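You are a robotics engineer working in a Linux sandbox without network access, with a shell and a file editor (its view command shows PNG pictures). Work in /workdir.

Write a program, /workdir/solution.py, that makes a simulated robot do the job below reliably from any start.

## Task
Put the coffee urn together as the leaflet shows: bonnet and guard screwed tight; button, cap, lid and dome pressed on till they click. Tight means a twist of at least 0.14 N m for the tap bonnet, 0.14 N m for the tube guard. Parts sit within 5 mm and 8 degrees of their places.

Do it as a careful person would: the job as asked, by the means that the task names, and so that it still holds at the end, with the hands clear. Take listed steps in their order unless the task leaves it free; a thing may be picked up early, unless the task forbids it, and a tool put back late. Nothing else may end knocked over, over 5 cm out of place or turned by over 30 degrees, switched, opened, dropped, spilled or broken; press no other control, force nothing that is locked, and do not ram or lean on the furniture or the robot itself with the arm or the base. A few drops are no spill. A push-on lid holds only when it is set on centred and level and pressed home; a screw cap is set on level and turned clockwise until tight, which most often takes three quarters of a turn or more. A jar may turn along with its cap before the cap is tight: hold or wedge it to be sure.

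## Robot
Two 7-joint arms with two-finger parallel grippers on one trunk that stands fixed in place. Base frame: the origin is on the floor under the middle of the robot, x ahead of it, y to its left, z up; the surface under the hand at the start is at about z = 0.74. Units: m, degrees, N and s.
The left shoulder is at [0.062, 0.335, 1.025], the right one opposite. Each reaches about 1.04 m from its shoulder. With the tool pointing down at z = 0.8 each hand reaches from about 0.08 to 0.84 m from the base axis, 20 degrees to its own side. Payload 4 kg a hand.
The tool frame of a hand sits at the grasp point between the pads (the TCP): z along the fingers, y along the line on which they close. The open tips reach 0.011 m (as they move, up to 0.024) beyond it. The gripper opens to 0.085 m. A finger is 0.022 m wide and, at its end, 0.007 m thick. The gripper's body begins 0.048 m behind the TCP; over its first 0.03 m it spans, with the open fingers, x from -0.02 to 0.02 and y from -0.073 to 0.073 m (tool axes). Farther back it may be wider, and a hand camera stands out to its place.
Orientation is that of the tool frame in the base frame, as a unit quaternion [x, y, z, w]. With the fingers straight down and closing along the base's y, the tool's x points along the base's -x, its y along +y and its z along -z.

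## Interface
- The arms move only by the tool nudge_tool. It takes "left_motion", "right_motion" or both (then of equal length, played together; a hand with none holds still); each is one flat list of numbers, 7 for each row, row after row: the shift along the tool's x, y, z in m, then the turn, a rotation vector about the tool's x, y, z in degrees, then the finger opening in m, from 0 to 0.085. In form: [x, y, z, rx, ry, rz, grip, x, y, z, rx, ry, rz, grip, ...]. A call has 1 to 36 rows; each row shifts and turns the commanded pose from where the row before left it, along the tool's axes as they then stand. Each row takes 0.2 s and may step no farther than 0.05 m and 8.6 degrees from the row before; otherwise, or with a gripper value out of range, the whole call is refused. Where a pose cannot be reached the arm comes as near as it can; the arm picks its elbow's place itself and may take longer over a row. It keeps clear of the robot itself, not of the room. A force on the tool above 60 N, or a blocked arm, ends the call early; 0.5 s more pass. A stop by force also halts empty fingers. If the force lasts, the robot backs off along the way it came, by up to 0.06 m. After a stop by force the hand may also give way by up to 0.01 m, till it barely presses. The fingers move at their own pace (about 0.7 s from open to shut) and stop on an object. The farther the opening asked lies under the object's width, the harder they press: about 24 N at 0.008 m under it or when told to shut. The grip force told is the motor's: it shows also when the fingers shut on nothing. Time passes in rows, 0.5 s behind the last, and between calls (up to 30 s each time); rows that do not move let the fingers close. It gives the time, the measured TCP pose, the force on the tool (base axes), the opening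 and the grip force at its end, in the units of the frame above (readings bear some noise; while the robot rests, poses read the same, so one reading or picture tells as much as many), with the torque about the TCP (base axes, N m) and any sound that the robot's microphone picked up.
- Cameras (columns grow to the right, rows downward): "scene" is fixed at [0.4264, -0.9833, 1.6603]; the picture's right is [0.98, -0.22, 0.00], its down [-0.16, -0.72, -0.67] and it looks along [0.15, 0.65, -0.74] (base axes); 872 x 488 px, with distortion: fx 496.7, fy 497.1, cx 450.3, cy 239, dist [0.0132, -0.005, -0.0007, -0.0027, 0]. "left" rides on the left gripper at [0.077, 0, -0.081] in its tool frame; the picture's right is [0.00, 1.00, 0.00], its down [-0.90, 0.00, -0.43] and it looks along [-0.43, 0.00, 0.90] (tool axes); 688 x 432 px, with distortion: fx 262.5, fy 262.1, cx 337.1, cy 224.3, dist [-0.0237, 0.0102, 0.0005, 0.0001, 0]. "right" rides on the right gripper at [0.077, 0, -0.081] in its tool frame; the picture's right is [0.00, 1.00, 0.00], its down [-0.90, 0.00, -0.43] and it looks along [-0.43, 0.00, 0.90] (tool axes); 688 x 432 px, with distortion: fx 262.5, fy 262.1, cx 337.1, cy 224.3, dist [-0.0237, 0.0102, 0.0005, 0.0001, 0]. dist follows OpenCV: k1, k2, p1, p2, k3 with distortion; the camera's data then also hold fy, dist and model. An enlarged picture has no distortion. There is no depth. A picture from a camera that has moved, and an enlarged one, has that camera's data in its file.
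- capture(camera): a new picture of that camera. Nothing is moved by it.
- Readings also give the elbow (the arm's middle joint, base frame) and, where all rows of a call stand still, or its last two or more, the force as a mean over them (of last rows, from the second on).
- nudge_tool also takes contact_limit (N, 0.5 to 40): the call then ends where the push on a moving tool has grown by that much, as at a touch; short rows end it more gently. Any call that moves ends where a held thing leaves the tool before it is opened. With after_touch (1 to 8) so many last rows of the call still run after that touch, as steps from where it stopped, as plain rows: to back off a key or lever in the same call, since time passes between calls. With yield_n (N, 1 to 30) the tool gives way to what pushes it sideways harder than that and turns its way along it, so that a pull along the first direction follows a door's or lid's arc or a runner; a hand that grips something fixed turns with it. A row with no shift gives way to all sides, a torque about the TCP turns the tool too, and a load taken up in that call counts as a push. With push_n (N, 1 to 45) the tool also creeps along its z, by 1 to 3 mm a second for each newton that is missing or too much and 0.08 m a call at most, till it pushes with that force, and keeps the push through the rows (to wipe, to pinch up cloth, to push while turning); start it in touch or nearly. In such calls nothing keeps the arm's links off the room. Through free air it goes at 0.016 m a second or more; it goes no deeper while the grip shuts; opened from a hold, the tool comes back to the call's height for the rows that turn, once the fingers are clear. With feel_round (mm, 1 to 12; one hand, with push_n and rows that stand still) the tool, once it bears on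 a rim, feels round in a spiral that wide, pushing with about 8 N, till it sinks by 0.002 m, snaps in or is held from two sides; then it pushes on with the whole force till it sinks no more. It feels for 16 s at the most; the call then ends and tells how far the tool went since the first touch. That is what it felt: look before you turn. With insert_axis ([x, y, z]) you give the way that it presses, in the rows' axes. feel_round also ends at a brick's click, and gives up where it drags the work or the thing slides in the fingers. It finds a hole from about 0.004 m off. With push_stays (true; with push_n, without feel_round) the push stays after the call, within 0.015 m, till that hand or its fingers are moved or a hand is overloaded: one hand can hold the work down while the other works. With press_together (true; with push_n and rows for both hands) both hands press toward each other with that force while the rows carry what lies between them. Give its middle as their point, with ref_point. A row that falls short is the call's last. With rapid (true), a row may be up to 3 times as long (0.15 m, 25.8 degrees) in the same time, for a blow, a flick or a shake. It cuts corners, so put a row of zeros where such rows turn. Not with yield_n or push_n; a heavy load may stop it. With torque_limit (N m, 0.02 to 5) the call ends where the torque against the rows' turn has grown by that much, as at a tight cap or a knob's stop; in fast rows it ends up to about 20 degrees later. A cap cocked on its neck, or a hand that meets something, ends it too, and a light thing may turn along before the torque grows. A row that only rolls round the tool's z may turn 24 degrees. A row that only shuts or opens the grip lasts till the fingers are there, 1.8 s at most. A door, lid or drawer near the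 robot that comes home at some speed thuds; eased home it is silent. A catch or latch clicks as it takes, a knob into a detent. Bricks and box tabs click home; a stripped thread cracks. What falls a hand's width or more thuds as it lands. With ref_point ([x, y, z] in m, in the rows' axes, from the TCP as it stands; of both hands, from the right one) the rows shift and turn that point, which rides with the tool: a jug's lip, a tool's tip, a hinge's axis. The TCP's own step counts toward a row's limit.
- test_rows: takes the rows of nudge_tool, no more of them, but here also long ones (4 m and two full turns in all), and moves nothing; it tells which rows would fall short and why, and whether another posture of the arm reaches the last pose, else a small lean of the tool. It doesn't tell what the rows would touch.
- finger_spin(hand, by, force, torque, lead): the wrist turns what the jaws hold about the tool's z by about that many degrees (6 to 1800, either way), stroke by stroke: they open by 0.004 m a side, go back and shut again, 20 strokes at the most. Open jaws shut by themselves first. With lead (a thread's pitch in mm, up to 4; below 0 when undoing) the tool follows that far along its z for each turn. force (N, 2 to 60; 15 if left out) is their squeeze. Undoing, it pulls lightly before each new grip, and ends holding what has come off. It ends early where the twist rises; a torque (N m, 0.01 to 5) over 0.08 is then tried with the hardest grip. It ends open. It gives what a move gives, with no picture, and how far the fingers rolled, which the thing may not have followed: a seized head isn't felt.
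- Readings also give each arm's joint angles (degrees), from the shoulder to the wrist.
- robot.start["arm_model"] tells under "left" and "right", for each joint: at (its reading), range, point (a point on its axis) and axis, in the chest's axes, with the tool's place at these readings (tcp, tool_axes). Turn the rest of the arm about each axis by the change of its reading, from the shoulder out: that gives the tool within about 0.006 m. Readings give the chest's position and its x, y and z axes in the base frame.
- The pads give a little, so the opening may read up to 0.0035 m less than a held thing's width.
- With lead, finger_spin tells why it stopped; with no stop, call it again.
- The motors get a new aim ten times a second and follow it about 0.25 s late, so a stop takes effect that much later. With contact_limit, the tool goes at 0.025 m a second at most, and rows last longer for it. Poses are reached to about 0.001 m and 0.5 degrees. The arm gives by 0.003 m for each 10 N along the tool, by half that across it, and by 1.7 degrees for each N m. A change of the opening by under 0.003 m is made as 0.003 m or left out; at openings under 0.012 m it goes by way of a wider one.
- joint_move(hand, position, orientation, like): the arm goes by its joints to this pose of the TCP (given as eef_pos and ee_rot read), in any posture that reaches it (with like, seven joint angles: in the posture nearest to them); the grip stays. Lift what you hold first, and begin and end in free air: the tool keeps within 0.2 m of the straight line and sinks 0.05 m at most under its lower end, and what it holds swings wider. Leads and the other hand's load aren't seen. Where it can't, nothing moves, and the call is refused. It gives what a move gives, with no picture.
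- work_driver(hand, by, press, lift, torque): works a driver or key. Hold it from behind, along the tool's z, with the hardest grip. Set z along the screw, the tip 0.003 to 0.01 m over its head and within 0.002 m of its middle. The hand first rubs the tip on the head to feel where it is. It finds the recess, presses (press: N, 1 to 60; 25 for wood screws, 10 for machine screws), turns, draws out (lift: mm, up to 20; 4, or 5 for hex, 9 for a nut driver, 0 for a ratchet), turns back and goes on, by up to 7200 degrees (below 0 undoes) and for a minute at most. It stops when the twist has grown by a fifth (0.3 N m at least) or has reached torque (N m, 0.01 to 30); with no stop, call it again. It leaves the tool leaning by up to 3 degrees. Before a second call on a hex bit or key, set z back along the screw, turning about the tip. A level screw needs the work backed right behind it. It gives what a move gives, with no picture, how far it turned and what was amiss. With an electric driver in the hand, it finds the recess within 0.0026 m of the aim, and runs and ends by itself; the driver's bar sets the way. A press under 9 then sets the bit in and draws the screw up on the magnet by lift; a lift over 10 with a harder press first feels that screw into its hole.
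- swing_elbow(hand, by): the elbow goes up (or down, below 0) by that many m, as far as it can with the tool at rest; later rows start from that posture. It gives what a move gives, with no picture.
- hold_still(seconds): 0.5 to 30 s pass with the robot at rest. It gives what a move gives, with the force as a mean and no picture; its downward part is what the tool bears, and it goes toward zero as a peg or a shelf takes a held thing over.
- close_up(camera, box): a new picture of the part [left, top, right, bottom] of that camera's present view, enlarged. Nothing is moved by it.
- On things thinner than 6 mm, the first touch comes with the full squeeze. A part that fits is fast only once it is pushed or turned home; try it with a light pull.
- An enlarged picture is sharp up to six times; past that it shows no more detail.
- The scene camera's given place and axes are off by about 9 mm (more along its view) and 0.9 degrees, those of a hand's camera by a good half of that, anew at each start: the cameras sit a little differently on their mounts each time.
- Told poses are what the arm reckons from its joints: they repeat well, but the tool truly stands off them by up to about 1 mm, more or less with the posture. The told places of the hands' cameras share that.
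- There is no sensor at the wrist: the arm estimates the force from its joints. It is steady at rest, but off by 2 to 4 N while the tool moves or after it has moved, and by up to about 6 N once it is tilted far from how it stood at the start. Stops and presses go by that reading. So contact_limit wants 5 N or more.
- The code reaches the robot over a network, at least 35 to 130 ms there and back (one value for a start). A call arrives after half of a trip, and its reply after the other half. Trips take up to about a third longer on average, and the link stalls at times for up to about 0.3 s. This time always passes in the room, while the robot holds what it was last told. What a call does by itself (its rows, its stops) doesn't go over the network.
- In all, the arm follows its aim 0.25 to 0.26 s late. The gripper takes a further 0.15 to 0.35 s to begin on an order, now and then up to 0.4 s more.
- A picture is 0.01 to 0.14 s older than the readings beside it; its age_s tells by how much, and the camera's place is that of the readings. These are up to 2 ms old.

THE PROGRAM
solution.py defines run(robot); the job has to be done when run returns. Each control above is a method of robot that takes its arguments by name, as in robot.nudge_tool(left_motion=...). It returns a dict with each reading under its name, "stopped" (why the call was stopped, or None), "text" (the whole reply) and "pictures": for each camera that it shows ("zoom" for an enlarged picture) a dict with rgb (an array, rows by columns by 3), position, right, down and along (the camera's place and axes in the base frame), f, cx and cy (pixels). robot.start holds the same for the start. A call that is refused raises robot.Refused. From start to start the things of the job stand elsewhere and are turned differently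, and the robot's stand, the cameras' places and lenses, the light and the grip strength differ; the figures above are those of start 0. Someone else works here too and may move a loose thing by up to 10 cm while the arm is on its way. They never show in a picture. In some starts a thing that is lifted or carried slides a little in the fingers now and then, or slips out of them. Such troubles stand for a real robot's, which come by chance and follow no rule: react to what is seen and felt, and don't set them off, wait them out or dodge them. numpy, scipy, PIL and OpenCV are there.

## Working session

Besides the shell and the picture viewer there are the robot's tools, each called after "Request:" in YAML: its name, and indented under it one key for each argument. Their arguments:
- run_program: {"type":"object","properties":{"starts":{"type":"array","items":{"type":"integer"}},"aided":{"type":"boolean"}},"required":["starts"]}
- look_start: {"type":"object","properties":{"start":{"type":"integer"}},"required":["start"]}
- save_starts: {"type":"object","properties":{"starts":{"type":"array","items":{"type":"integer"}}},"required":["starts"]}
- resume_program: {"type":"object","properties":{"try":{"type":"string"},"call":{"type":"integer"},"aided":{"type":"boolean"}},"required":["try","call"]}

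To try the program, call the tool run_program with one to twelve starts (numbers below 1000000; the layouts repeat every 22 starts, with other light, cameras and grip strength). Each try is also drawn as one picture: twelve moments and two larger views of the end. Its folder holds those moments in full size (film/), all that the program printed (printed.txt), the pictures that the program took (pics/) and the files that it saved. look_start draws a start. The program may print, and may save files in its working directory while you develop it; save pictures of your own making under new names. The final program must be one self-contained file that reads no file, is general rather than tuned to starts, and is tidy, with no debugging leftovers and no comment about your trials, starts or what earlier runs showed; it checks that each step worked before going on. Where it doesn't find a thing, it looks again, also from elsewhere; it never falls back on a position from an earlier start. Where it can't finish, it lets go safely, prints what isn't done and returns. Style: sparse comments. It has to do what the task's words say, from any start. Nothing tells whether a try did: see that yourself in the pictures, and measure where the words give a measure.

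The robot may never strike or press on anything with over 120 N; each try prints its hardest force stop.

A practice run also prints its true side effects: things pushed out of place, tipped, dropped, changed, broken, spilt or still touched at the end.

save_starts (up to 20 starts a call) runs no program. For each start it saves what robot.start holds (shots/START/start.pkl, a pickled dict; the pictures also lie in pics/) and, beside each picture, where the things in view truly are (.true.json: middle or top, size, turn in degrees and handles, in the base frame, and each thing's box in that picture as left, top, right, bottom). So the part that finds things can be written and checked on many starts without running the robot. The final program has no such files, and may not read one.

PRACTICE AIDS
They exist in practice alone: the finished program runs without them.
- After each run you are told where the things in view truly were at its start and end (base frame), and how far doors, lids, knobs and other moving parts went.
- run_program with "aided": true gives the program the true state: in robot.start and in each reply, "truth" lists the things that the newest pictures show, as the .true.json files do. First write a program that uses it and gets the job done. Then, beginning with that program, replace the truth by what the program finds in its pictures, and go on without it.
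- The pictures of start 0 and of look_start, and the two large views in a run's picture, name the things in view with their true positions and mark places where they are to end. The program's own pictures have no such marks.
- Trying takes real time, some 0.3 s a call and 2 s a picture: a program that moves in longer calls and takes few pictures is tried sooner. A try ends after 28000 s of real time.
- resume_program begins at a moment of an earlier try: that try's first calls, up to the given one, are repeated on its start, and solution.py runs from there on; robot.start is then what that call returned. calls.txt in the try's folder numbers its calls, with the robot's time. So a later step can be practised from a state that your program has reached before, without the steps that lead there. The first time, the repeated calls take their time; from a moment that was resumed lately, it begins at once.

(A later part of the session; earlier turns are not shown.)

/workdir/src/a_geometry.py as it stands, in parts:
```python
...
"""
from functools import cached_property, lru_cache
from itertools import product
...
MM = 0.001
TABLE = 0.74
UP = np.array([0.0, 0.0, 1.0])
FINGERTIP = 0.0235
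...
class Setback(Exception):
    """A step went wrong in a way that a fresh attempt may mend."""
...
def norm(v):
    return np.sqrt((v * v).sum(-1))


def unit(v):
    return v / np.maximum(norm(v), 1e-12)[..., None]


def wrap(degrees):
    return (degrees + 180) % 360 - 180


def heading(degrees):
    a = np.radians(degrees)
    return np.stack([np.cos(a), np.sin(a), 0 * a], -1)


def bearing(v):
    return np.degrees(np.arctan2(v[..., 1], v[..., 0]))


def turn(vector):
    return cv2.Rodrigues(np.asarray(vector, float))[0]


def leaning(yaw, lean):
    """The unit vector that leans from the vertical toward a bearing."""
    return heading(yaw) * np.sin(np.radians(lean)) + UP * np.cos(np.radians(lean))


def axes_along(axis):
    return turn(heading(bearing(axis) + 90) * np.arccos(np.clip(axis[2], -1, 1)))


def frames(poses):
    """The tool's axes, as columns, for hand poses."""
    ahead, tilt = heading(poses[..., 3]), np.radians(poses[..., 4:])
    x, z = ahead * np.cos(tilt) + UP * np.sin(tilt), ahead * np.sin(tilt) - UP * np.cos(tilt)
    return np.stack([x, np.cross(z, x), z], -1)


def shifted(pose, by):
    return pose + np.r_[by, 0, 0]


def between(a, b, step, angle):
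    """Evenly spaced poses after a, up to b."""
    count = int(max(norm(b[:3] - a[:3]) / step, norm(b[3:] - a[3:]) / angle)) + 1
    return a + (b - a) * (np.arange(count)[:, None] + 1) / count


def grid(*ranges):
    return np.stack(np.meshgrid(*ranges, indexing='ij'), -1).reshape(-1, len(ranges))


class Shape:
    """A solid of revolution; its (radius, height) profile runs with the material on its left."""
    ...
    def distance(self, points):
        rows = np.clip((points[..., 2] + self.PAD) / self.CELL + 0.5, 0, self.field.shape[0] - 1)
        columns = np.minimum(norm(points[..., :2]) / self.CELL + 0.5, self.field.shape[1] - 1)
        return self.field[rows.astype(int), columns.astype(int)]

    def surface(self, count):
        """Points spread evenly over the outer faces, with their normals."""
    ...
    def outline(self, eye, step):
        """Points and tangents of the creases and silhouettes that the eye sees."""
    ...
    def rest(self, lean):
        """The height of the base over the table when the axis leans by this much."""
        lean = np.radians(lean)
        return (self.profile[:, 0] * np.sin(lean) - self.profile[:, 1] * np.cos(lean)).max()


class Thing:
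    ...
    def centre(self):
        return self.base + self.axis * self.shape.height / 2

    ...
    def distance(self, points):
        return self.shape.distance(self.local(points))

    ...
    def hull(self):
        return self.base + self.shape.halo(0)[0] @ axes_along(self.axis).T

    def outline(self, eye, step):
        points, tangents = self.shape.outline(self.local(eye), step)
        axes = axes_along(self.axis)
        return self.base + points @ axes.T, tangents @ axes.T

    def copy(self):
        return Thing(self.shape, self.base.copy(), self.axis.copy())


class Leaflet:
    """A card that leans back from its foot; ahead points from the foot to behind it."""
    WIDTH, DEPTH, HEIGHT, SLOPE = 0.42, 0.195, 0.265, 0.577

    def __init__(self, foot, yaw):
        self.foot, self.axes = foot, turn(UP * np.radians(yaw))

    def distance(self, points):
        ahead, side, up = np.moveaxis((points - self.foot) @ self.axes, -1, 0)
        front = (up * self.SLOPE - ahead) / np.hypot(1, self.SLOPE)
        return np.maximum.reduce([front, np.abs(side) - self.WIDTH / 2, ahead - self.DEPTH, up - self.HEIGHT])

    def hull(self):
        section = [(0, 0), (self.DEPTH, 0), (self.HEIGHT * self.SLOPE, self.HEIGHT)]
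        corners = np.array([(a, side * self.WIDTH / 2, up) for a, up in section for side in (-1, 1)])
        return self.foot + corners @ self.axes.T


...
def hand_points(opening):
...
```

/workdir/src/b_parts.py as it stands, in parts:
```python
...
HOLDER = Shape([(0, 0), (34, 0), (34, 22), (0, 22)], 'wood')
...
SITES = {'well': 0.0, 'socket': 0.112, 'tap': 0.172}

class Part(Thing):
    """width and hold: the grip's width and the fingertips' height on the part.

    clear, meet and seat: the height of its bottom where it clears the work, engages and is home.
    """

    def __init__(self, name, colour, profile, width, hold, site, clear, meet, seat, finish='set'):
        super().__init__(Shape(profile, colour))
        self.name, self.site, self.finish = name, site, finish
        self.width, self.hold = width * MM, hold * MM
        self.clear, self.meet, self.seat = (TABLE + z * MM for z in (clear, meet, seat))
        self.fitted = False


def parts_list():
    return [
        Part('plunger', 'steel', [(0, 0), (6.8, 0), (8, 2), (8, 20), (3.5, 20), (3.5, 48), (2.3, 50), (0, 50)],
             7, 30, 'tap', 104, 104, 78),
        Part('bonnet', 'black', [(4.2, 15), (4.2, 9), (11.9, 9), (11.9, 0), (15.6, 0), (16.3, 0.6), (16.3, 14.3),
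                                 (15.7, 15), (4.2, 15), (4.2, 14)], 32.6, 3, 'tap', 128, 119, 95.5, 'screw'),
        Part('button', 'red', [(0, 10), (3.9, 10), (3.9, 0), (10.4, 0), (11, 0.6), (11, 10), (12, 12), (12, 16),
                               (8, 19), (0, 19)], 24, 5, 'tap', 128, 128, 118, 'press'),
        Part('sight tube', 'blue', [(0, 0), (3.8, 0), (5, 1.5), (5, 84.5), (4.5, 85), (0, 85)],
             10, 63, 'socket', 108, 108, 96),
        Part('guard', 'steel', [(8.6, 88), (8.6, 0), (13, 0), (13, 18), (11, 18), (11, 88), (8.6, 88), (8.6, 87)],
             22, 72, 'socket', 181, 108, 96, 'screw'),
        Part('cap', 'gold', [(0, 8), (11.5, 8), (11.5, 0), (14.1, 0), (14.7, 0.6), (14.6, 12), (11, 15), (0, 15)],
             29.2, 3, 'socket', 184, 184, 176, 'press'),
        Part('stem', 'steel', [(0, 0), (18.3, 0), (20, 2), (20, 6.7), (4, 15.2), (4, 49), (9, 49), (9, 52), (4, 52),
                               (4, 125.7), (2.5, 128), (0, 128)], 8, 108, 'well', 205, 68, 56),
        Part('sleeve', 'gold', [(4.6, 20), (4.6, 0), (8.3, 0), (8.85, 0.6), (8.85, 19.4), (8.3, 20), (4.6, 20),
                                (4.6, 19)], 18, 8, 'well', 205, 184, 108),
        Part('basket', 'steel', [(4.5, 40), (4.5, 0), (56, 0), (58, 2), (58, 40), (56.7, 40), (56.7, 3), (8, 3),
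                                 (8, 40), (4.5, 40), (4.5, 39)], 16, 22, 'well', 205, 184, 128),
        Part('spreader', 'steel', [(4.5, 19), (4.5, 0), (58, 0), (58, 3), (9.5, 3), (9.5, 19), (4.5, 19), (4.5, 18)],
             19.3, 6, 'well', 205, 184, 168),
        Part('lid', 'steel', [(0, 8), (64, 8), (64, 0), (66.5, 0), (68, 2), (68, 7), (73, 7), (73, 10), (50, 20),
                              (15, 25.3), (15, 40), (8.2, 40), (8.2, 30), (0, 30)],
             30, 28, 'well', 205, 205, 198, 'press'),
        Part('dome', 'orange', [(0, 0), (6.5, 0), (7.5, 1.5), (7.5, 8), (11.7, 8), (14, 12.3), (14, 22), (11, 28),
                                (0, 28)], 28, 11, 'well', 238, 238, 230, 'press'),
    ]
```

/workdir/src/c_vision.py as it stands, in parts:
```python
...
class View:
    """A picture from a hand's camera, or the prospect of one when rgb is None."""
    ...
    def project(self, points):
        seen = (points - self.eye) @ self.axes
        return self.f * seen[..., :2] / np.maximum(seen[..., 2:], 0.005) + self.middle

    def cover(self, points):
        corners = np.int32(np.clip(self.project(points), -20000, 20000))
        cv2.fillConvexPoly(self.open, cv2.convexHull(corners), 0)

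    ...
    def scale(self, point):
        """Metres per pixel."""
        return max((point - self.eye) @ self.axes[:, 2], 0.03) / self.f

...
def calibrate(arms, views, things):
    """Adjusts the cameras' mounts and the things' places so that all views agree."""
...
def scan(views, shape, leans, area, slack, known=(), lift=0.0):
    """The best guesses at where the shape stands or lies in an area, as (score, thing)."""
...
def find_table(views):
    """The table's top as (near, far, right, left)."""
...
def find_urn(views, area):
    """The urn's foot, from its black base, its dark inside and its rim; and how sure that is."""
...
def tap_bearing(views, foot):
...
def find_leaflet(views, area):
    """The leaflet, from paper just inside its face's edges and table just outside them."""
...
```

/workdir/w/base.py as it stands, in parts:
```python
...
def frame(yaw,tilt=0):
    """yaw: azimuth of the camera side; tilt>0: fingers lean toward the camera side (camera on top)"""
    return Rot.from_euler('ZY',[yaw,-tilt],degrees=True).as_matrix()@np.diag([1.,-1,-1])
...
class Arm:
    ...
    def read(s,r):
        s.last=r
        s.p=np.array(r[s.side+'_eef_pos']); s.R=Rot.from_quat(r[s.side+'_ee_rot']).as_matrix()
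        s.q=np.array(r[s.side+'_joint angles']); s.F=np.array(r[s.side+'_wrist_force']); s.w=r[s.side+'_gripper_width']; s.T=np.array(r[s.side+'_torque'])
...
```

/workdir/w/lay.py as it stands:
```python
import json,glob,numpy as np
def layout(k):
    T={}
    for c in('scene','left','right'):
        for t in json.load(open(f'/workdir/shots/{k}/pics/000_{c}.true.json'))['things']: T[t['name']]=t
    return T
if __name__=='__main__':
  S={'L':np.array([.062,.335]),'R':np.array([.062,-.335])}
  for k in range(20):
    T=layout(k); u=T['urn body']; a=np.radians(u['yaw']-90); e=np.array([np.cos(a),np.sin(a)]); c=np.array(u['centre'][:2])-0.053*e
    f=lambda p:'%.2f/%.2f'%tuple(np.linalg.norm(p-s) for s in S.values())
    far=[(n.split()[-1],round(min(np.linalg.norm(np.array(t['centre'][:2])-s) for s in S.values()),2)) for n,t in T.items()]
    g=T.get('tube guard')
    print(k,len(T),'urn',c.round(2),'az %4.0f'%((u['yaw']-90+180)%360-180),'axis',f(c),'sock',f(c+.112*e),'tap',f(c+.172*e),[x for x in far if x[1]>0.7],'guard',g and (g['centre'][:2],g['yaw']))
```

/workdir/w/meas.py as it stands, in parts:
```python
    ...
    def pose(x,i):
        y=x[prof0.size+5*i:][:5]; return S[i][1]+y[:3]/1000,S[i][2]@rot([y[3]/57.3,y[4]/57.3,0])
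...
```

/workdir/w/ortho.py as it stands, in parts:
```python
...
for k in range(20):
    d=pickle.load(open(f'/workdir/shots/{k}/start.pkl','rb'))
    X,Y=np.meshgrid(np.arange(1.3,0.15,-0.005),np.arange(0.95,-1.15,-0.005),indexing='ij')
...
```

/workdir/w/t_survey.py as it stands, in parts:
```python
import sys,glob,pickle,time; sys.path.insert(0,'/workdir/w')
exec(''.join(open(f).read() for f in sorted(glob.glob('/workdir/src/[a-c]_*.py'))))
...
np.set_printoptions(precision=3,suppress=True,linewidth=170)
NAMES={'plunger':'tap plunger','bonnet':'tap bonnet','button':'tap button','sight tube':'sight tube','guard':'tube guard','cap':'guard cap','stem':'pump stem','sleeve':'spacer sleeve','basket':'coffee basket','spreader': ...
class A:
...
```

```bash
cd /workdir; cat > src/d_arm.py <<'E'
# ---------------------------------------------------------------- the arms

class Arm:
    """One arm with its camera. While it holds a part, load is that part's place in the tool frame."""

    def __init__(self, robot, side):
        self.robot, self.side, self.sign = robot, side, 1 if side == 'left' else -1
        self.shoulder = np.array([0.062, 0.335 * self.sign, 1.025])
        self.park = np.array([0.43, 0.375 * self.sign - 0.045, 1.12, 0, 0])
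        self.mount, self.calibrated = np.zeros(6), False
        self.opening, self.part, self.load, self.clicked = 0.085, None, None, False
        self.lens = self.lens_of(self.call('capture', camera=side)['pictures'][side])
        self.lens.update(position=(self.lens['position'] - self.position) @ self.axes,
                         axes=self.axes.T @ self.lens['axes'])

    def call(self, control, **arguments):
        reply = getattr(self.robot, control)(**arguments)
        self.position, self.force, self.torque, self.elbow, self.width, joints = (
            np.array(reply[f'{self.side}_{name}'])
            for name in ('eef_pos', 'wrist_force', 'torque', 'elbow', 'gripper_width', 'joint angles'))
        self.axes = Rotation.from_quat(reply[f'{self.side}_ee_rot']).as_matrix()
        wound = bearing(self.position - self.shoulder) - self.sign * joints[6]
        yaw = wound + wrap(bearing(self.axes[:, 1]) + 90 - wound)
        self.pose = np.r_[self.position, yaw, np.degrees(np.arctan2(self.axes[2, 0], -self.axes[2, 2]))]
        self.clicked |= re.search(r'heard:.*(snap|click)', reply['text']) is not None
        return reply

    def high_elbow(self, wrists):
        span, along = norm(wrists - self.shoulder)[..., None], unit(wrists - self.shoulder)
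        out = np.minimum((span ** 2 + UPPER_ARM ** 2 - FOREARM ** 2) / (2 * span), UPPER_ARM)
        return self.shoulder + along * out + unit(UP - along * along[..., 2:]) * np.sqrt(UPPER_ARM ** 2 - out ** 2)

    def strain(self, poses):
        """How near each pose is to the arm's limits: up to 0 is easy, 1 is at the limit."""
        _, side, along = np.moveaxis(frames(poses), -1, 0)
        wrists = poses[..., :3] - along * WRIST
        forearm, azimuth = unit(wrists - self.high_elbow(wrists)), bearing(wrists - self.shoulder)
        hinge = unit(np.cross(forearm, along))
        bend = np.degrees(np.arccos((forearm * along).sum(-1)))
        twist = np.degrees(np.arctan2((np.cross(side, hinge) * along).sum(-1), (side * hinge).sum(-1)))
        twist = poses[..., 3] - azimuth + wrap(twist - poses[..., 3] + azimuth)
        span, out = norm(wrists - self.shoulder), norm((wrists - self.shoulder)[..., :2])
        return np.maximum.reduce([(span - 0.66) / 0.058, (0.37 - out) / 0.1, (bend - 95) / 13, (45 - bend) / 25,
                                  (np.abs(twist) - 110) / 40, (np.abs(azimuth) - 60) / 30])

    def send(self, shifts, turns, **options):
        """Plays rows; tells whether they ran to the end."""
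        rows = np.c_[shifts, turns, np.full(len(shifts), self.opening)]
        return not any(self.call('nudge_tool', **{f'{self.side}_motion': rows[i:i + 36].ravel().tolist()},
                                 **options)['stopped'] for i in range(0, len(rows), 36))

    def follow(self, poses, **options):
        axes = np.concatenate([[self.axes], frames(poses)])
        shifts = np.einsum('ni,nij->nj', np.diff(np.vstack([self.position, poses[:, :3]]), axis=0), axes[:-1])
        turns = Rotation.from_matrix(axes[:-1].transpose(0, 2, 1) @ axes[1:]).as_rotvec(degrees=True)
        return self.send(shifts, turns, **options)

    def go(self, pose, step=0.02, **options):
        return self.follow(between(self.pose, pose, step, 7), **options)

    def settle(self, pose, within=0.3 * MM):
        """Goes to a pose close by and trims away what the arm misses it by."""
        for _ in range(4):
            if norm(pose[:3] - self.position) < within and norm(pose[3:] - self.pose[3:]) < 0.5:
                return
            self.go(pose, 0.012)
        if norm(pose[:3] - self.position) > 3 * MM:
            raise Setback(f'the {self.side} hand falls short of its place')

    def rise(self, by, step=0.01, **options):
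        count = int(abs(by) / step - 1e-6) + 1
        return self.send(np.tile(self.axes[2] * by / count, (count, 1)), np.zeros((count, 3)), **options)

    def sink(self, by, step=0.002, force=6):
        """Feels its way down; tells whether it got there untouched."""
        return by <= 0 or self.rise(-by, step, contact_limit=force)

    def grip(self, opening):
        self.opening = float(np.clip(opening, 0, 0.085))
        self.send(np.zeros((1, 3)), np.zeros((1, 3)))

    def lift_elbow(self):
        if self.high_elbow(self.position - self.axes[:, 2] * WRIST)[2] - self.elbow[2] > 0.015:
            with suppress(self.robot.Refused):
                self.call('swing_elbow', hand=self.side, by=0.1)

    def twist(self):
        """The mean torque about the vertical, at rest."""
        return np.mean([self.call('hold_still', seconds=0.5)[f'{self.side}_torque'][2] for _ in range(3)])

    @property
    def holding(self):
        return self.width > self.opening + 2 * MM

    def hold(self, thing):
        self.load = Thing(thing.shape, (thing.base - self.position) @ self.axes, thing.axis @ self.axes)

    def carried(self, pose=None):
        position, axes = (self.position, self.axes) if pose is None else (pose[:3], frames(pose))
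        return Thing(self.load.shape, position + axes @ self.load.base, axes @ self.load.axis)

    def placing(self, base, yaws, stance=0):
        """The poses that bring the load's base there, leaning by stance toward the hand's yaw."""
        pitch = np.degrees(np.arctan2(self.load.axis[0], -self.load.axis[2]))
        poses = grid([0], [0], [0], np.atleast_1d(yaws), [wrap(pitch - stance)])
        poses[:, :3] = base - frames(poses) @ self.load.base
        return poses

    @staticmethod
    def lens_of(picture):
        axes = Rotation.from_matrix(np.array([picture[k] for k in ('right', 'down', 'along')]).T).as_matrix()
        return dict(position=np.array(picture['position']), axes=axes, size=picture['rgb'].shape[1::-1],
                    f=picture['f'], cx=picture['cx'], cy=picture['cy'])

    def prospect(self, pose):
        axes = frames(pose)
        lens = dict(self.lens, position=pose[:3] + axes @ self.lens['position'], axes=axes @ self.lens['axes'])
        return View(self, lens, pose[:3], axes, self.width)

    def photograph(self, things=(), margin=0.012):
        """A picture, enlarged to the things if there are any."""
        middle = half = size = np.array(self.lens['size']) / 2
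        if things:
            view = self.prospect(self.pose)
            spots = view.project(np.vstack([thing.hull() for thing in things]))
            need = np.ptp(spots, axis=0) / 2 + margin / view.scale(things[0].centre)
            half = size * np.clip((need / size).max(), 1 / 6, 1)
            middle = np.clip((spots.min(0) + spots.max(0)) / 2, half, 2 * size - half)
        box = np.clip(np.r_[middle - half, middle + half], 0, np.tile(2 * size, 2))
        picture = self.call('close_up', camera=self.side, box=box.tolist())['pictures']['zoom']
        return View(self, self.lens_of(picture), self.position, self.axes, self.width, picture['rgb'])


E
cat > src/e_plan.py <<'E'
# ---------------------------------------------------------------- planning

class Bench:
    """What is known of the table and the things on it, and the moves that this leaves open."""

    def __init__(self, robot):
        self.arms, self.parts = [Arm(robot, 'left'), Arm(robot, 'right')], parts_list()
        self.area = np.array([0.3, 1.0, -0.7, 0.48])
        self.foot = self.yaw = self.leaflet = self.holder = None
        self.random = np.random.default_rng(1)

    def site(self, name, height=TABLE):
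        return np.r_[(self.foot + heading(self.yaw) * SITES[name])[:2], height]

    def set_urn(self, foot, yaw):
        self.foot, self.yaw = np.r_[foot[:2], TABLE], yaw
        ahead = heading(yaw)
        self.mounts = {name: Thing(shape, self.site(name))
                       for name, shape in (('well', BODY), ('socket', SOCKET), ('tap', TAP))}
        self.trim = [Thing(PIPE, self.foot + ahead * 0.07 + UP * 0.087, ahead),
                     *(Thing(HANDLE, self.foot + heading(yaw + side) * 0.08) for side in (-90, 90))]
        for part in self.parts:
            if part.fitted:
                part.base, part.axis = self.site(part.site, part.base[2]), UP

    def stack(self, site):
        return [self.mounts[site]] + [part for part in self.parts if part.fitted and part.site == site]

    def solids(self, *without):
        things = [*self.mounts.values(), *self.trim] if self.foot is not None else []
        things += [self.holder] * (self.holder is not None) + [part for part in self.parts if part.base is not None]
        return [thing for thing in things if not any(thing is other for other in without)]

    def inset(self, points):
        """How far inside the table's edges each point lies."""
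        x, y = points[..., 0], points[..., 1]
        return np.minimum.reduce([x - self.area[0], self.area[1] - x, y - self.area[2], self.area[3] - y])

    def clearance(self, arm, poses, opening, load=None, without=None):
        """For each pose, the gap that the hand and its load keep to everything else."""
        own = hand_points(round(float(opening), 3))
        margin = np.interp(-own[:, 2], [0, 0.06, 0.17], [0, 0.005, 0.015])
        if load:
            skin = load.base + load.shape.surface(200)[0] @ axes_along(load.axis).T
            own, margin = np.vstack([own, skin]), np.r_[margin, np.zeros(len(skin))]
        points = (np.float32(poses[:, None, :3]) + np.float32(own) @ np.float32(frames(poses)).mT).reshape(-1, 3)
        x, y, z = points.T.copy()
        gaps = np.minimum.reduce([0.6 * (z - TABLE), self.area[1] - x, self.area[3] - y])
        other = self.arms[arm is self.arms[0]]
        for thing in filter(None, [*self.solids(without), self.leaflet,
                                   Thing(PARKED_HAND, other.position - UP * 0.03)]):
            (cx, cy, cz), reach = thing.centre.tolist(), float(thing.extent) + 0.04
            near = np.flatnonzero((np.abs(x - cx) < reach) & (np.abs(y - cy) < reach) & (z < cz + reach))
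            gaps[near] = np.minimum(gaps[near], thing.distance(points[near]))
        return np.minimum((gaps.reshape(len(poses), len(own)) - margin).min(1), 0.04)

    def headroom(self, arm, poses):
        """The clearance in transit, which also keeps a load over the table and off the open urn."""
        gaps = self.clearance(arm, poses, max(arm.opening, arm.width), arm.load)
        if arm.load:
            centres = poses[:, :3] + frames(poses) @ arm.load.centre
            gaps = np.minimum(gaps, self.inset(centres) + 0.02)
            if arm.part.site != 'well':
                gaps = np.minimum(gaps, norm((centres - self.foot)[:, :2]) - 0.07)
        return gaps

    def route(self, arm, goal):
        """Waypoints to the goal: the shortest free way through a random map of poses."""
        ends = np.array([arm.pose, goal])
        room, strain = self.headroom(arm, ends), max(1, arm.strain(ends).max() + 0.1)

        def free(poses):
            away = norm(poses[:, None, :3] - ends[:, :3])
            need = np.minimum((room - 0.0015 - 0.2 * np.abs(room) + 0.2 * np.maximum(away - 0.02, 0)).min(1), 0.03)
            return (arm.strain(poses) < strain) & (self.headroom(arm, poses) > need)

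        if free(between(*ends, 0.012, 5)).all():
            return [goal]
        for count in (200, 600):
            nodes = ends[0] + self.random.uniform(0, 1, (count, 1)) * (ends[1] - ends[0])
            nodes += self.random.normal(0, 1, nodes.shape) * [0.09, 0.09, 0, 30, 12] * (count / 200) ** 0.4
            nodes[:, 2] = self.random.uniform(TABLE + 0.1, TABLE + 0.42, count)
            nodes = np.vstack([*(shifted(ends, UP * h) for h in (0.03, 0.06, 0.1, 0.16, 0.24)), nodes])
            nodes = np.vstack([ends, nodes[(np.abs(nodes[:, 4]) < 60) & free(nodes)]])
            apart = nodes[:, None] - nodes
            lengths, checked = np.hypot(norm(apart[..., :3]), norm(apart[..., 3:]) / 250) + 0.02, set()
            for _ in range(count * 2):
                total, before = dijkstra(lengths, indices=1, return_predecessors=True)
                if np.isinf(total[0]):
                    break
                path = [0]
                while path[-1] != 1:
                    path.append(before[path[-1]])
                for a, b in set(zip(path, path[1:])) - checked:
                    if not free(between(nodes[a], nodes[b], 0.012, 5)).all():
                        lengths[a, b] = lengths[b, a] = 0
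                        break
                    checked.add((a, b))
                else:
                    return nodes[path[1:]]
        raise Setback(f'the {arm.side} hand finds no free way')

    def descents(self, arm, poses, rise, opening, without=None):
        """The cost of coming down on each pose from this far above; infinite where that fails."""
        rise = np.broadcast_to(rise, len(poses))[:, None] * [0, 0, 1, 0, 0]
        strain = np.maximum(arm.strain(poses), arm.strain(poses + rise))
        gaps = np.where((strain < 1) & (poses[:, 4] > -52) & (poses[:, 4] < 64), 0.04, 0)
        for share in (0, 0.3, 0.65, 1):
            ok = gaps > 1.2 * MM
            gaps[ok] = np.minimum(gaps[ok], self.clearance(arm, (poses + rise * share)[ok], opening, without=without))
        twist = poses[:, 3] - bearing(poses[:, :3] - arm.shoulder)
        cost = (np.where(poses[:, 4] > 0, poses[:, 4] / 35, poses[:, 4] / 25) ** 2 + (twist / 170) ** 2
                + 1.5 * np.maximum(strain, 0) ** 2 + 2 * np.exp(-gaps / 0.005))
        return np.where(gaps > 1.2 * MM, cost, np.inf)

    def grasps(self, arm, part, thing, rise=None):
        """For each pitch of the part in the hand, the best (cost, pose) to grip it in the thing's place."""
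        azimuth, lying = bearing(thing.centre - arm.shoulder), 45 < thing.lean < 135
        twists = wrap(bearing(thing.axis) + np.array([0, 180]) - azimuth) if lying else np.arange(-150, 151, 15)
        tilts = np.arange(-50, 61, 10)
        poses = grid([0], [0], [0], azimuth + twists, tilts)
        pitches = wrap(poses[:, 4] + 90 * np.round(stance(thing, poses[:, 3]) / 90))
        poses = part.gripping(thing, poses)
        rise = self.hover_height(thing, poses) if rise is None else rise
        costs = self.descents(arm, poses, rise, part.width + 0.012, part) + 3 * (np.abs(pitches) > 90)
        order = np.argsort(-costs)
        return {int(pitches[i]): (costs[i], poses[i]) for i in order if np.isfinite(costs[i])}

    @staticmethod
    def hover_height(thing, poses):
        tips = poses[..., 2] - FINGERTIP * np.cos(np.radians(poses[..., 4]))
        return np.maximum(thing.hull()[:, 2].max() + 0.025 - tips, 0.04)

    def spots(self, part, count=5):
        """Free places on the table that are handy for the arms."""
        cells = grid(np.arange(*self.area[:2], 0.02), np.arange(*self.area[2:], 0.02), [TABLE + 0.01])
        room = self.inset(cells) - 0.02
        for thing in self.solids(part):
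            room = np.minimum(room, norm((cells - thing.centre)[:, :2]) - thing.shape.radius
                              - (thing.lean > 45) * thing.shape.height / 2)
        room = np.minimum(room, self.leaflet.distance(cells)) - max(part.shape.radius, part.shape.height / 3)
        spans = np.array([norm((cells - arm.shoulder)[:, :2]) for arm in self.arms])
        merit = np.minimum(room, 0.06) * 4 - np.abs(spans - 0.48).min(0) - 0.2 * spans.max(0)
        merit[room < 0.015] = -np.inf
        found = []
        while len(found) < count and np.isfinite(merit.max()):
            found.append(cells[merit.argmax()] - UP * 0.01)
            merit[norm(cells - found[-1]) < 0.1] = -np.inf
        return found

    def plan(self, part):
        """The first carry of the cheapest way to the urn: arm, grip pose, the place to set down and its pose."""
        places = [part, Thing(part.shape, self.site(part.site, part.release))]
        rises = [None, part.clear + 0.015 - part.release]
        options = []
        for relay in (False, True):
            for spot in self.spots(part) if relay else ():
                poses = [(0, 0)] * part.stands + [(yaw, part.lying) for yaw in range(0, 360, 45) if part.lean > 45]
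                places += [resting(part.shape, spot, yaw, lean) for yaw, lean in poses]
            options += [{(arm, pitch): option for arm in self.arms
                         for pitch, option in self.grasps(arm, part, place, (rises + [None])[min(i, 2)]).items()}
                        for i, place in enumerate(places) if i >= len(options)]
            costs, carries = np.zeros((len(places),) * 2), {}
            for (i, here), (j, there) in product(enumerate(options), repeat=2):
                common = [key for key in here if key in there]
                if common and i != j:
                    key = carries[i, j] = min(common, key=lambda k: here[k][0] + there[k][0])
                    costs[i, j] = 2 + here[key][0] + there[key][0]
            total, before = dijkstra(costs.T, indices=1, return_predecessors=True)
            if total[0] < (np.inf if relay else 8):
                stop, key = before[0], carries[0, before[0]]
                return key[0], options[0][key][1], places[stop] if stop > 1 else None, options[stop][key][1]
        raise Setback(f'no hand can bring the {part.name} to the urn')

    def stroke(self, part):
        """The arm, and the widest clockwise sweep of poses, for screwing a part."""
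        best = 0, None, None
        for arm, tilt in product(self.arms, range(0, 50, 5)):
            yaws = bearing(part.base - arm.shoulder) + np.arange(140, -141, -5)
            poses = part.gripping(part, grid([0], [0], [0], yaws, [tilt]))
            poses = shifted(poses, UP * (part.seat + 3 * MM - part.base[2]))
            costs = self.descents(arm, poses, 0.03, part.width + 0.012, part)
            for run in np.split(np.arange(len(poses)), np.flatnonzero(np.isinf(costs))):
                run = run[np.isfinite(costs[run])][1:-1]
                if len(run) > 37:
                    run = run[np.convolve(costs[run], np.ones(37), 'valid').argmin():][:37]
                merit = len(run) / (1 + costs[run].mean()) if len(run) > 4 else 0
                if merit > best[0]:
                    best = merit, arm, poses[run]
        if not best[0]:
            raise Setback(f'no hand has room to turn the {part.name}')
        return best[1:]

    def viewpoint(self, arm, things, poses, costs):
        """Of the poses, the free one that shows most of the things for its cost."""
        free = (arm.strain(poses) < 1) & (self.headroom(arm, poses) > 0.006)
        best, others = (-np.inf, None), self.solids(*things)
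        for index in np.flatnonzero(free)[np.argsort(costs[free])][:40]:
            if 1 - costs[index] > best[0]:
                load = [arm.carried(poses[index])] if arm.load else []
                share = arm.prospect(poses[index]).outline(things, others + load, 3)[2]
                best = max(best, (share - costs[index], poses[index]), key=lambda option: option[0])
        if best[1] is None:
            raise Setback(f'the {arm.side} hand finds no place to look from')
        return best[1]


E
```

```text
(no output)
```

```bash
cd /workdir; python3 - <<'E'
import re
p='src/d_arm.py'; s=open(p).read()
s=s.replace("hinge = unit(np.cross(forearm, along))","hinge = unit(np.cross(along, forearm))")
open(p,'w').write(s)
p='src/e_plan.py'; s=open(p).read()
s=s.replace("np.arange(140, -141, -5)","np.arange(142.5, -143, -7.5)").replace("if len(run) > 37:","if len(run) > 25:").replace("np.ones(37), 'valid').argmin():][:37]","np.ones(25), 'valid').argmin():][:25]").replace("if len(run) > 4 else 0","if len(run) > 3 else 0")
open(p,'w').write(s)
p='src/a_geometry.py'; s=open(p).read()
s=s.replace("from functools import","import re\nfrom contextlib import suppress\nfrom functools import")
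s=s.replace('''        self.foot, self.axes = foot, turn(UP * np.radians(yaw))
''','''        self.foot, self.axes = foot, turn(UP * np.radians(yaw))
        self.centre, self.extent = foot + self.axes @ [self.DEPTH / 2, 0, 0.05], 0.25
''')
s=s.replace('''class Leaflet:''','''def stance(thing, yaws):
    """How far the thing's axis leans toward each bearing."""
    return np.degrees(np.arctan2(heading(yaws) @ thing.axis, thing.axis[2]))


def resting(shape, spot, yaw, lean):
    axis = leaning(yaw, lean)
    return Thing(shape, spot - axis * [1, 1, 0] * shape.height / 2 + UP * shape.rest(lean), axis)


class Leaflet:''')
open(p,'w').write(s)
p='src/b_parts.py'; s=open(p).read()
a=s.index('class Part(Thing)'); 
s=s[:a]+'''class Part(Thing):
    """A part to be fitted at a site of the urn.

    grip: the grip's width, and the fingertips' height on the part.
    heights: where its bottom clears the work, meets its fitting, has surely entered it, and is home.
    lying: how far its axis leans when it lies on its side, if it can.
    """

    def __init__(self, name, colour, profile, grip, site, heights, finish='set', lying=90):
        super().__init__(Shape(profile, colour))
        self.name, self.site, self.finish, self.lying = name, site, finish, lying
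        self.width, self.hold = np.array(grip) * MM
        self.clear, self.meet, self.entered, self.seat = TABLE + np.array(heights) * MM
        self.release = max(self.seat, self.entered - 0.012)
        self.stands = self.shape.radius > self.shape.height / 10
        self.fitted = self.fallen = False

    def gripping(self, thing, poses):
        """The poses, moved to where they grip this part in the thing's place."""
        along, tilt = frames(poses)[..., 2], np.radians(poses[..., 4])
        cosine = -along @ thing.axis
        crossing = self.hold + 0.014 * np.abs(cosine) + 0.011 * np.sqrt(np.maximum(1 - cosine ** 2, 0))
        crossing = np.where(cosine > -0.15, crossing, self.shape.height - crossing)
        tips = thing.base + thing.axis * crossing[..., None] + along * 0.014
        tips[..., 2] = np.maximum(tips[..., 2], TABLE + 0.003 + 0.011 * np.abs(np.sin(tilt)))
        return np.concatenate([tips - along * FINGERTIP, poses[..., 3:]], -1)


def parts_list():
    return [
        Part('plunger', 'steel', [(0, 0), (6.8, 0), (8, 2), (8, 20), (3.5, 20), (3.5, 48), (2.3, 50), (0, 50)],
             (7, 30), 'tap', (104, 104, 81, 78)),
        Part('bonnet', 'black', [(4.2, 15), (4.2, 9), (11.9, 9), (11.9, 0), (15.6, 0), (16.3, 0.6), (16.3, 14.3),
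                                 (15.7, 15), (4.2, 15), (4.2, 14)],
             (32.6, 4), 'tap', (128, 119, 103, 95.5), 'screw'),
        Part('button', 'red', [(0, 10), (3.9, 10), (3.9, 0), (10.4, 0), (11, 0.6), (11, 10), (12, 12), (12, 16),
                               (8, 19), (0, 19)], (24, 5), 'tap', (128, 128, 126, 118), 'press'),
        Part('sight tube', 'blue', [(0, 0), (3.8, 0), (5, 1.5), (5, 84.5), (4.5, 85), (0, 85)],
             (10, 63), 'socket', (108, 108, 99, 96)),
        Part('guard', 'steel', [(8.6, 88), (8.6, 0), (13, 0), (13, 18), (11, 18), (11, 88), (8.6, 88), (8.6, 87)],
             (22, 70), 'socket', (181, 108, 106, 96), 'screw', 91.6),
        Part('cap', 'gold', [(0, 8), (11.5, 8), (11.5, 0), (14.1, 0), (14.7, 0.6), (14.6, 12), (11, 15), (0, 15)],
             (29.2, 3), 'socket', (184, 184, 182.5, 176), 'press'),
        Part('stem', 'steel', [(0, 0), (18.3, 0), (20, 2), (20, 6.7), (4, 15.2), (4, 49), (9, 49), (9, 52), (4, 52),
                               (4, 125.7), (2.5, 128), (0, 128)], (8, 108), 'well', (205, 68, 59, 56), lying=97.6),
        Part('sleeve', 'gold', [(4.6, 20), (4.6, 0), (8.3, 0), (8.85, 0.6), (8.85, 19.4), (8.3, 20), (4.6, 20),
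                                (4.6, 19)], (18, 8), 'well', (205, 184, 155, 108)),
        Part('basket', 'steel', [(4.5, 40), (4.5, 0), (56, 0), (58, 2), (58, 40), (56.7, 40), (56.7, 3), (8, 3),
                                 (8, 40), (4.5, 40), (4.5, 39)], (16, 22), 'well', (205, 184, 132, 128), lying=None),
        Part('spreader', 'steel', [(4.5, 19), (4.5, 0), (58, 0), (58, 3), (9.5, 3), (9.5, 19), (4.5, 19), (4.5, 18)],
             (19.3, 6.5), 'well', (205, 184, 172, 168), lying=None),
        Part('lid', 'steel', [(0, 8), (64, 8), (64, 0), (66.5, 0), (68, 2), (68, 7), (73, 7), (73, 10), (50, 20),
                              (15, 25.3), (15, 40), (8.2, 40), (8.2, 30), (0, 30)],
             (30, 28), 'well', (205, 205, 203.5, 198), 'press', None),
        Part('dome', 'orange', [(0, 0), (6.5, 0), (7.5, 1.5), (7.5, 8), (11.7, 8), (14, 12.3), (14, 22), (11, 28),
                                (0, 28)], (28, 11), 'well', (238, 238, 236, 230), 'press'),
    ]


'''
open(p,'w').write(s)
E
cat > src/f_job.py <<'E'
# ---------------------------------------------------------------- the job

LOOKOUTS = {'left': [(0.50, 0.08, 1.06, -90, 0), (0.62, 0.02, 1.08, -30, 28), (0.66, 0.25, 1.08, -10, 28),
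                     (0.50, 0.25, 1.06, 90, 0)],
            'right': [(0.50, -0.55, 1.06, -90, 0), (0.66, -0.50, 1.08, 0, 28), (0.66, -0.20, 1.08, 15, 28),
                      (0.50, -0.28, 1.06, 90, 0)]}
SLIDE = np.eye(6)[:2]
SPIN = np.eye(6)[5:]
GAP = 3 * MM
THREAD_PITCH = 1.5 * MM


class Job(Bench):

    # ------------------------------------------------------------ moving

    def drive(self, arm, goal):
        for waypoint in self.route(arm, goal):
            arrived = arm.go(waypoint, 0.025 if arm.load else 0.04)
            self.check_grip(arm)
            if not arrived or norm(waypoint[:3] - arm.position) > 0.012:
                raise Setback(f'the {arm.side} hand was held up on its way')
        arm.lift_elbow()

    def travel(self, arm, goal):
        other = self.arms[arm is self.arms[0]]
        if norm(other.position - other.park[:3]) > 0.02:
            self.drive(other, other.park)
        self.drive(arm, goal)

    def go_look(self, arm, things, pose):
        """Brings the camera, from near this pose, to where it sees the things."""
        back, side, up = grid([0, 0.015, 0.03, 0.05, 0.08], [0, -0.03, 0.03], [0, 0.02, 0.05]).T
        shifts = np.outer(side, heading(pose[3] + 90)) - np.outer(back, heading(pose[3])) + np.outer(up, UP)
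        poses = pose + np.c_[shifts, np.zeros((len(shifts), 2))]
        self.travel(arm, self.viewpoint(arm, things, poses, 4 * norm(shifts) + 2 * np.abs(side)))

    def check_grip(self, arm):
        if arm.load and not arm.holding:
            part, arm.part.last_seen, arm.load = arm.part, arm.carried().centre, None
            part.fallen = True
            raise Setback(f'the {part.name} slipped out of the fingers')

    # ------------------------------------------------------------ finding

    def look_round(self):
        views = [arm.photograph() for arm in self.arms]
        for arm in self.arms:
            for pose in LOOKOUTS[arm.side]:
                with suppress(Setback):
                    self.travel(arm, np.array(pose))
                    views.append(arm.photograph())
        return views

    def spot_urn(self, views):
        foot, score = find_urn(views, self.area)
        if score < 0.08:
            raise Setback('the urn is not to be seen')
        self.set_urn(foot, tap_bearing(views, foot))

    def spot(self, part, views, leans, area, slack):
        """Takes the part to be where the views show it best, if they do."""
        part.base = None
        lift = 0.005 * (not part.stands and leans == [0])
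        guesses = scan(views, part.shape, leans, area, slack, [*self.solids(), self.leaflet], lift)
        if guesses and guesses[0][0] > 0.035:
            part.base, part.axis = guesses[0][1].base, guesses[0][1].axis
        return part.base is not None

    def mask(self, views):
        for view, thing in product(views, self.solids()):
            if thing.shape.radius > 0.05:
                view.cover(thing.hull())
            view.cover(self.leaflet.hull())

    def survey(self):
        views = self.look_round()
        self.area = find_table(views)
        self.spot_urn(views)
        self.leaflet = find_leaflet(views, self.area)[1]
        parts = {part.name: part for part in self.parts}
        for names, slack in ((('spreader', 'lid', 'basket', 'button', 'dome', 'cap'), 0.007),
                             (('sleeve', 'bonnet', 'sight tube', 'stem', 'guard', 'plunger'), 0.0015)):
            self.mask(views)
            for part in map(parts.get, names):
                self.spot(part, views, [part.lying if part.name == 'guard' else 0], self.area, slack)
            calibrate(self.arms, views, [part for part in self.parts if part.base is not None and part.lean < 45])
        if parts['sight tube'].base is not None:
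            self.holder = Thing(HOLDER, np.r_[parts['sight tube'].base[:2], TABLE])

    def search(self, part):
        """Looks for a part round where it was last seen, and then all over the table."""
        leans = [0, 180, part.lying][:2 + (part.lying is not None)] if part.fallen else [0]
        leans = [part.lying] if part.name == 'guard' and not part.fallen else leans
        if part.last_seen is not None:
            arm = min(self.arms, key=lambda arm: norm(part.last_seen - arm.shoulder))
            views, azimuth = [], bearing(part.last_seen - arm.shoulder)
            for twist in (-70, 0, 70):
                poses = grid([0], [0], [0], azimuth + twist + np.array([0, -20, 20]), [10, 25, 40])
                axes = frames(poses)
                poses[:, :3] = part.last_seen - axes @ (arm.lens['position'] + 0.36 * unit(np.array([-0.2, 0, 1])))
                poses[:, 2] += TABLE - part.last_seen[2]
                with suppress(Setback):
                    target = Thing(HOLDER, np.r_[part.last_seen[:2], TABLE])
                    self.travel(arm, self.viewpoint(arm, [target], poses, np.abs(poses[:, 4] - 20) / 100))
                    views.append(arm.photograph())
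            self.mask(views)
            area = np.repeat(part.last_seen[:2], 2) + np.array([-0.16, 0.16] * 2)
            if views and self.spot(part, views, leans, area, 0.0015):
                return
        views = self.look_round()
        self.mask(views)
        if not self.spot(part, views, leans, self.area, 0.0015):
            raise Setback(f'the {part.name} is not to be seen')

    def locate(self, arm, part):
        """Measures the place of a loose part from close by."""
        view, guesses = arm.photograph([part], 0.025), [part]
        if part.lean > 45 or part.fallen:
            flipped = resting(part.shape, np.r_[part.centre[:2], TABLE], bearing(-part.axis),
                              part.lean if 45 < part.lean < 135 else 180 - part.lean)
            guesses.append(flipped)
        freedom = np.r_[SLIDE * 0.005, SPIN * 0.15]
        (thing,), quality = max((fit(view, [guess], freedom, self.solids(part), 0.014) for guess in guesses),
                                key=lambda result: result[1])
        if quality < 0.3:
            part.base, part.last_seen = None, part.centre
            raise Setback(f'the {part.name} is not where it was')
        part.base, part.axis = thing.base, thing.axis

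    def sight(self, arm, site):
        """Measures where a site of the urn is."""
        stack, load = self.stack(site), [arm.carried()] if arm.load else []
        view = arm.photograph(stack, 0.015)
        moved, quality = fit(view, stack, SLIDE * 0.004, self.solids(*stack) + load, 0.012)
        if quality < 0.25:
            raise Setback('the urn is not where it was')
        place = moved[0].base
        yaw = self.yaw + wrap(bearing(place - self.foot) - self.yaw) if SITES[site] else self.yaw
        self.set_urn(place - heading(yaw) * SITES[site], yaw)

    def measure_load(self, arm, slide=1.5 * MM, pitch=0.04):
        x, y, z = arm.axes.T
        freedom = [np.r_[x * slide, 0, 0, 0], np.r_[y * 0.4 * MM, 0, 0, 0], np.r_[z * slide / 2, 0, 0, 0],
                   np.r_[0, 0, 0, y * pitch]]
        held = arm.carried()
        view = arm.photograph([held], 0.008)
        (held,), quality = fit(view, [held], freedom, self.solids(), 0.004, arm.position + z * (FINGERTIP - 0.008))
        if quality < 0.25:
            raise Setback(f'the {arm.part.name} has shifted in the fingers')
        arm.hold(held)

    # ------------------------------------------------------------ handling

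    def pick(self, part):
        """Takes the part up; returns the arm, and the place and pose where it is to go next."""
        for _ in range(4):
            arm, pose, place, aim = self.plan(part)
            arm.opening, before = part.width + 0.012, part.copy()
            self.go_look(arm, [part], shifted(pose, UP * self.hover_height(part, pose)))
            self.locate(arm, part)
            if norm(part.base - before.base) < 0.008 and part.axis @ before.axis > 0.97:
                pose[3] += wrap(bearing(part.axis) - bearing(before.axis)) * (45 < part.lean < 135)
                pose = part.gripping(part, pose)
                height = self.hover_height(part, pose)
                if np.isfinite(self.descents(arm, pose[None], height, arm.opening, part)[0]):
                    break
        else:
            raise Setback(f'no grip on the {part.name} is free')
        self.travel(arm, shifted(pose, UP * height))
        arm.settle(shifted(pose, UP * height), 0.5 * MM)
        if not arm.sink(height - GAP, 0.005):
            arm.rise(pose[2] + height - arm.position[2])
            raise Setback(f'the fingers met something above the {part.name}')
        arm.settle(pose, 0.5 * MM)
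        arm.grip(part.width - 0.009)
        if not arm.holding or abs(arm.width - part.width) > 0.005:
            arm.grip(part.width + 0.016)
            arm.rise(height)
            raise Setback(f'the fingers missed the {part.name}')
        arm.hold(part)
        arm.load.base[1] = arm.load.axis[1] = 0
        arm.part, part.base, part.fallen = part, None, False
        arm.rise(height, 0.012)
        self.check_grip(arm)
        return arm, place, aim

    def let_go(self, arm):
        part, held = arm.part, arm.carried()
        arm.grip(part.width + 0.010)
        arm.load = None
        tips = arm.position[2] - FINGERTIP
        arm.rise(max(self.hover_height(held, arm.pose), part.fitted * (part.clear + 0.02 - tips)), 0.012)

    def set_down(self, arm, place, aim):
        """Puts the load on the table."""
        part, lean = arm.part, stance(place, aim[3])
        self.travel(arm, shifted(arm.placing(place.base, aim[3], lean)[0], UP * 0.035))
        with suppress(Setback):
            self.measure_load(arm)
        arm.settle(shifted(arm.placing(place.base, aim[3], lean)[0], UP * 0.03), MM)
        arm.sink(0.024, 0.005)
        arm.sink(0.015, 0.0015)
        arm.rise(MM)
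        self.check_grip(arm)
        part.base, part.axis = np.r_[arm.carried().base[:2], place.base[2]], place.axis
        self.let_go(arm)

    def approach(self, arm, part, yaws):
        """The best pose, among these yaws, for the load to hang over its site."""
        poses, rise = arm.placing(self.site(part.site, part.release), yaws), part.clear + 0.015 - part.release
        costs = self.descents(arm, poses, rise, part.width + 0.010) + np.abs(yaws - yaws[len(yaws) // 2]) / 400
        if np.isinf(costs.min()):
            raise Setback(f'the hand has no room to fit the {part.name}')
        return shifted(poses[costs.argmin()], UP * rise)

    def insert(self, arm, part, yaw):
        """Lowers the load into its fitting, feeling round for the way in where it meets a rim."""
        around = np.arange(-90, 91, 7.5)
        for radius in (0.7 * MM, 1.3 * MM, 2 * MM):
            over = self.approach(arm, part, yaw + around)
            self.go_look(arm, self.stack(part.site), over)
            self.measure_load(arm)
            self.sight(arm, part.site)
            over = self.approach(arm, part, over[3] + around)
            self.travel(arm, over)
            yaw, height = over[3], part.clear + GAP
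            offsets = [np.zeros(3)] * 2 + list(heading(yaw + np.array([0, 180, 60, 240, 120, 300])) * radius)
            while offsets:
                arm.settle(arm.placing(self.site(part.site, height) + offsets[0], yaw)[0])
                early = height > part.meet + 2 * GAP
                goal = part.meet + GAP if early else part.release - GAP * (part.release == part.seat)
                free = arm.sink(height - goal, 0.004 if early else 0.0015)
                self.check_grip(arm)
                height = arm.carried().base[2]
                if height < part.entered:
                    return
                if not free:
                    offsets.pop(0)
                    arm.rise(GAP)
                    height += GAP
            arm.rise(over[2] - arm.position[2], 0.005)
        raise Setback(f'the {part.name} does not go in')

    def press(self, arm, part):
        while not arm.clicked:
            if arm.force[2] > 42 or arm.carried().base[2] < part.seat - 0.005:
                arm.rise(part.clear + 0.015 - arm.carried().base[2], 0.005)
                raise Setback(f'the {part.name} does not click')
            arm.rise(-MM)

    def tighten(self, part):
        arm, sweep = self.stroke(part)
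        arm.opening, before, height = part.width + 0.012, part.base, 0.03
        self.go_look(arm, self.stack(part.site), shifted(sweep[0], UP * (height + 0.01)))
        self.sight(arm, part.site)
        sweep = shifted(sweep, part.base - before)
        self.travel(arm, shifted(sweep[0], UP * height))
        arm.settle(shifted(sweep[0], UP * height))
        turned, tight = 0, False
        if arm.sink(height, 0.005):
            helix, angles = sweep.copy(), sweep[0, 3] - sweep[:, 3]
            helix[:, 2] -= THREAD_PITCH * angles / 360 + 0.7 * MM * np.minimum(angles / 15, 1)
            while turned < 7 * 360 and not tight:
                arm.follow(np.vstack([sweep[::-1][sweep[::-1, 3] > arm.pose[3] + 0.5], sweep[0]]))
                arm.settle(sweep[0], 0.5 * MM)
                arm.grip(part.width - 0.009)
                if not arm.holding:
                    break
                arm.follow(helix[1:], torque_limit=0.3)
                turned += max(sweep[0, 3] - arm.pose[3], 10)
                twist = arm.twist() if arm.torque[2] > 0.1 else -np.inf
                arm.grip(part.width + 0.010)
                tight = twist > 0 and twist - arm.twist() > 0.2
        arm.grip(part.width + 0.010)
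        arm.rise(sweep[0, 2] + height - arm.position[2])
        if not tight:
            raise Setback(f'the {part.name} does not come tight')
        part.base[2] = part.seat

    def inspect(self, arm, part):
        stack = self.stack(part.site)
        self.go_look(arm, [part], arm.pose)
        view = arm.photograph([part], 0.015)
        (seen,), quality = fit(view, [part], np.eye(6)[:3] * 0.002, self.solids(part), 0.003)

    def install(self, part):
        for _ in range(10):
            arm = None
            try:
                if not part.fitted:
                    if part.base is None:
                        self.search(part)
                    arm, place, aim = self.pick(part)
                    if place:
                        self.set_down(arm, place, aim)
                        continue
                    arm.clicked = False
                    self.insert(arm, part, aim[3])
                    if part.finish == 'press':
                        self.press(arm, part)
                    part.base, part.axis, part.fitted = self.site(part.site, part.seat), UP, True
                    if part.finish == 'screw':
                        part.base[2] = arm.carried().base[2]
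                    self.let_go(arm)
                    self.inspect(arm, part)
                if part.finish == 'screw':
                    self.tighten(part)
                return
            except Setback as setback:
                print(f'Trying again: {setback}.')
                if arm and arm.load:
                    raise
        raise Setback(f'the {part.name} could not be fitted')


def run(robot):
    job = Job(robot)
    try:
        job.survey()
        for part in job.parts:
            job.install(part)
        print('The urn is together.')
    except Setback as setback:
        print(f'Not done: {setback}.')
    for arm in job.arms:
        with suppress(Setback):
            job.drive(arm, arm.park)
E
python3 - <<'E'
p='/workdir/src/b_parts.py'; s=open(p).read()
s=s.replace("        self.fitted = self.fallen = False\n","        self.fitted, self.fallen, self.last_seen = False, False, None\n")
open(p,'w').write(s)
E
cat > w/fake.py <<'E'
"""Offline kinematic stand-in for planner tests."""
import sys,glob,pickle,time; sys.path.insert(0,'/workdir/w')
exec(''.join(open(f).read() for f in sorted(glob.glob('/workdir/src/[a-f]_*.py'))))
from lay import layout
np.set_printoptions(precision=3,suppress=True,linewidth=170)
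NAMES={'plunger':'tap plunger','bonnet':'tap bonnet','button':'tap button','sight tube':'sight tube','guard':'tube guard','cap':'guard cap','stem':'pump stem','sleeve':'spacer sleeve','basket':'coffee basket','spreader':'spreader plate','lid':'urn lid','dome':'lid dome'}
class Fake:
    def __init__(s,k): s.start=pickle.load(open(f'/workdir/shots/{k}/start.pkl','rb')); s.start['text']=''
    def capture(s,camera): return s.start
def put(arm,pose): arm.pose=np.array(pose,float); arm.position=arm.pose[:3]; arm.axes=frames(arm.pose)
def world(k):
    j=Job(Fake(k)); T=layout(k); u=T['urn body']; yaw=u['yaw']-90.
    j.set_urn(np.array(u['centre'])-0.053*heading(yaw),yaw); j.area=np.array([0.36,1.08,-0.8,0.55]); j.leaflet=Leaflet(np.array([0.86,-0.5,TABLE]),0)
    for p in j.parts:
        t=T.get(NAMES[p.name])
        if t is None: p.base=np.array([0.45,0.0,TABLE]); continue
        c=np.array(t['centre'])
        if t['tilt']>45: r=resting(p.shape,np.r_[c[:2],TABLE],t['yaw'],p.lying); p.base,p.axis=r.base,r.axis
        else: p.base=np.r_[c[:2],TABLE+0.005*(p.name=='sight tube')]
    j.holder=Thing(HOLDER,np.r_[j.parts[3].base[:2],TABLE])
    for a in j.arms: put(a,a.park); a.calibrated=True
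    return j
def fake_go(self,pose,step=0,**k): put(self,pose); return True
Arm.go=fake_go; Arm.lift_elbow=lambda s:0; Job.check_grip=lambda s,a:0
if __name__=='__main__':
  for k in map(int,sys.argv[1:]):
    j=world(k); out=[]; t0=time.time()
    for p in j.parts:
      try:
        s=p.name[:4]
        for hop in range(5):
            arm,pose,place,aim=j.plan(p); h=j.hover_height(p,pose); arm.opening=arm.width=p.width+0.012
            j.go_look(arm,[p],shifted(pose,UP*h)); j.travel(arm,shifted(pose,UP*h)); put(arm,pose); arm.hold(p); arm.part=p; p.base=None; put(arm,shifted(pose,UP*h)); arm.opening=arm.width=p.width
            s+=' %s%.0f'%(arm.side[0].upper(),pose[4])+('/%.0f'%aim[4] if aim[4]!=pose[4] else '')
            if place:
                j.travel(arm,shifted(arm.placing(place.base,aim[3],stance(place,aim[3]))[0],UP*.035)); p.base,p.axis=place.base,place.axis; arm.load=None; put(arm,shifted(arm.pose,UP*0.01)); continue
            over=j.approach(arm,p,aim[3]+np.arange(-90,91,7.5)); j.go_look(arm,j.stack(p.site),over); j.travel(arm,over)
            p.base,p.axis,p.fitted=j.site(p.site,p.seat),UP,True; arm.load=None; put(arm,shifted(over,UP*0.01)); break
        if p.finish=='screw':
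            arm,sw=j.stroke(p); s+=' [%s%.0f %.0f]'%(arm.side[0].upper(),sw[0,4],sw[0,3]-sw[-1,3]); j.travel(arm,shifted(sw[0],UP*.03))
      except Setback as e:
        s+=' !!'+str(e); p.base,p.axis,p.fitted=j.site(p.site,p.seat),UP,True
        for a in j.arms: a.load=None; put(a,a.park)
      out.append(s)
    print(k,'t%.0f'%(time.time()-t0),'|'.join(out))
E
python3 w/fake.py 0 1 2 3
```

```text
Traceback (most recent call last):
  File "/workdir/w/fake.py", line 32, in <module>
    arm,pose,place,aim=j.plan(p); h=j.hover_height(p,pose); arm.opening=arm.width=p.width+0.012
                       ~~~~~~^^^
  File "<string>", line 973, in plan
TypeError: can't multiply sequence by non-int of type 'numpy.bool'
```

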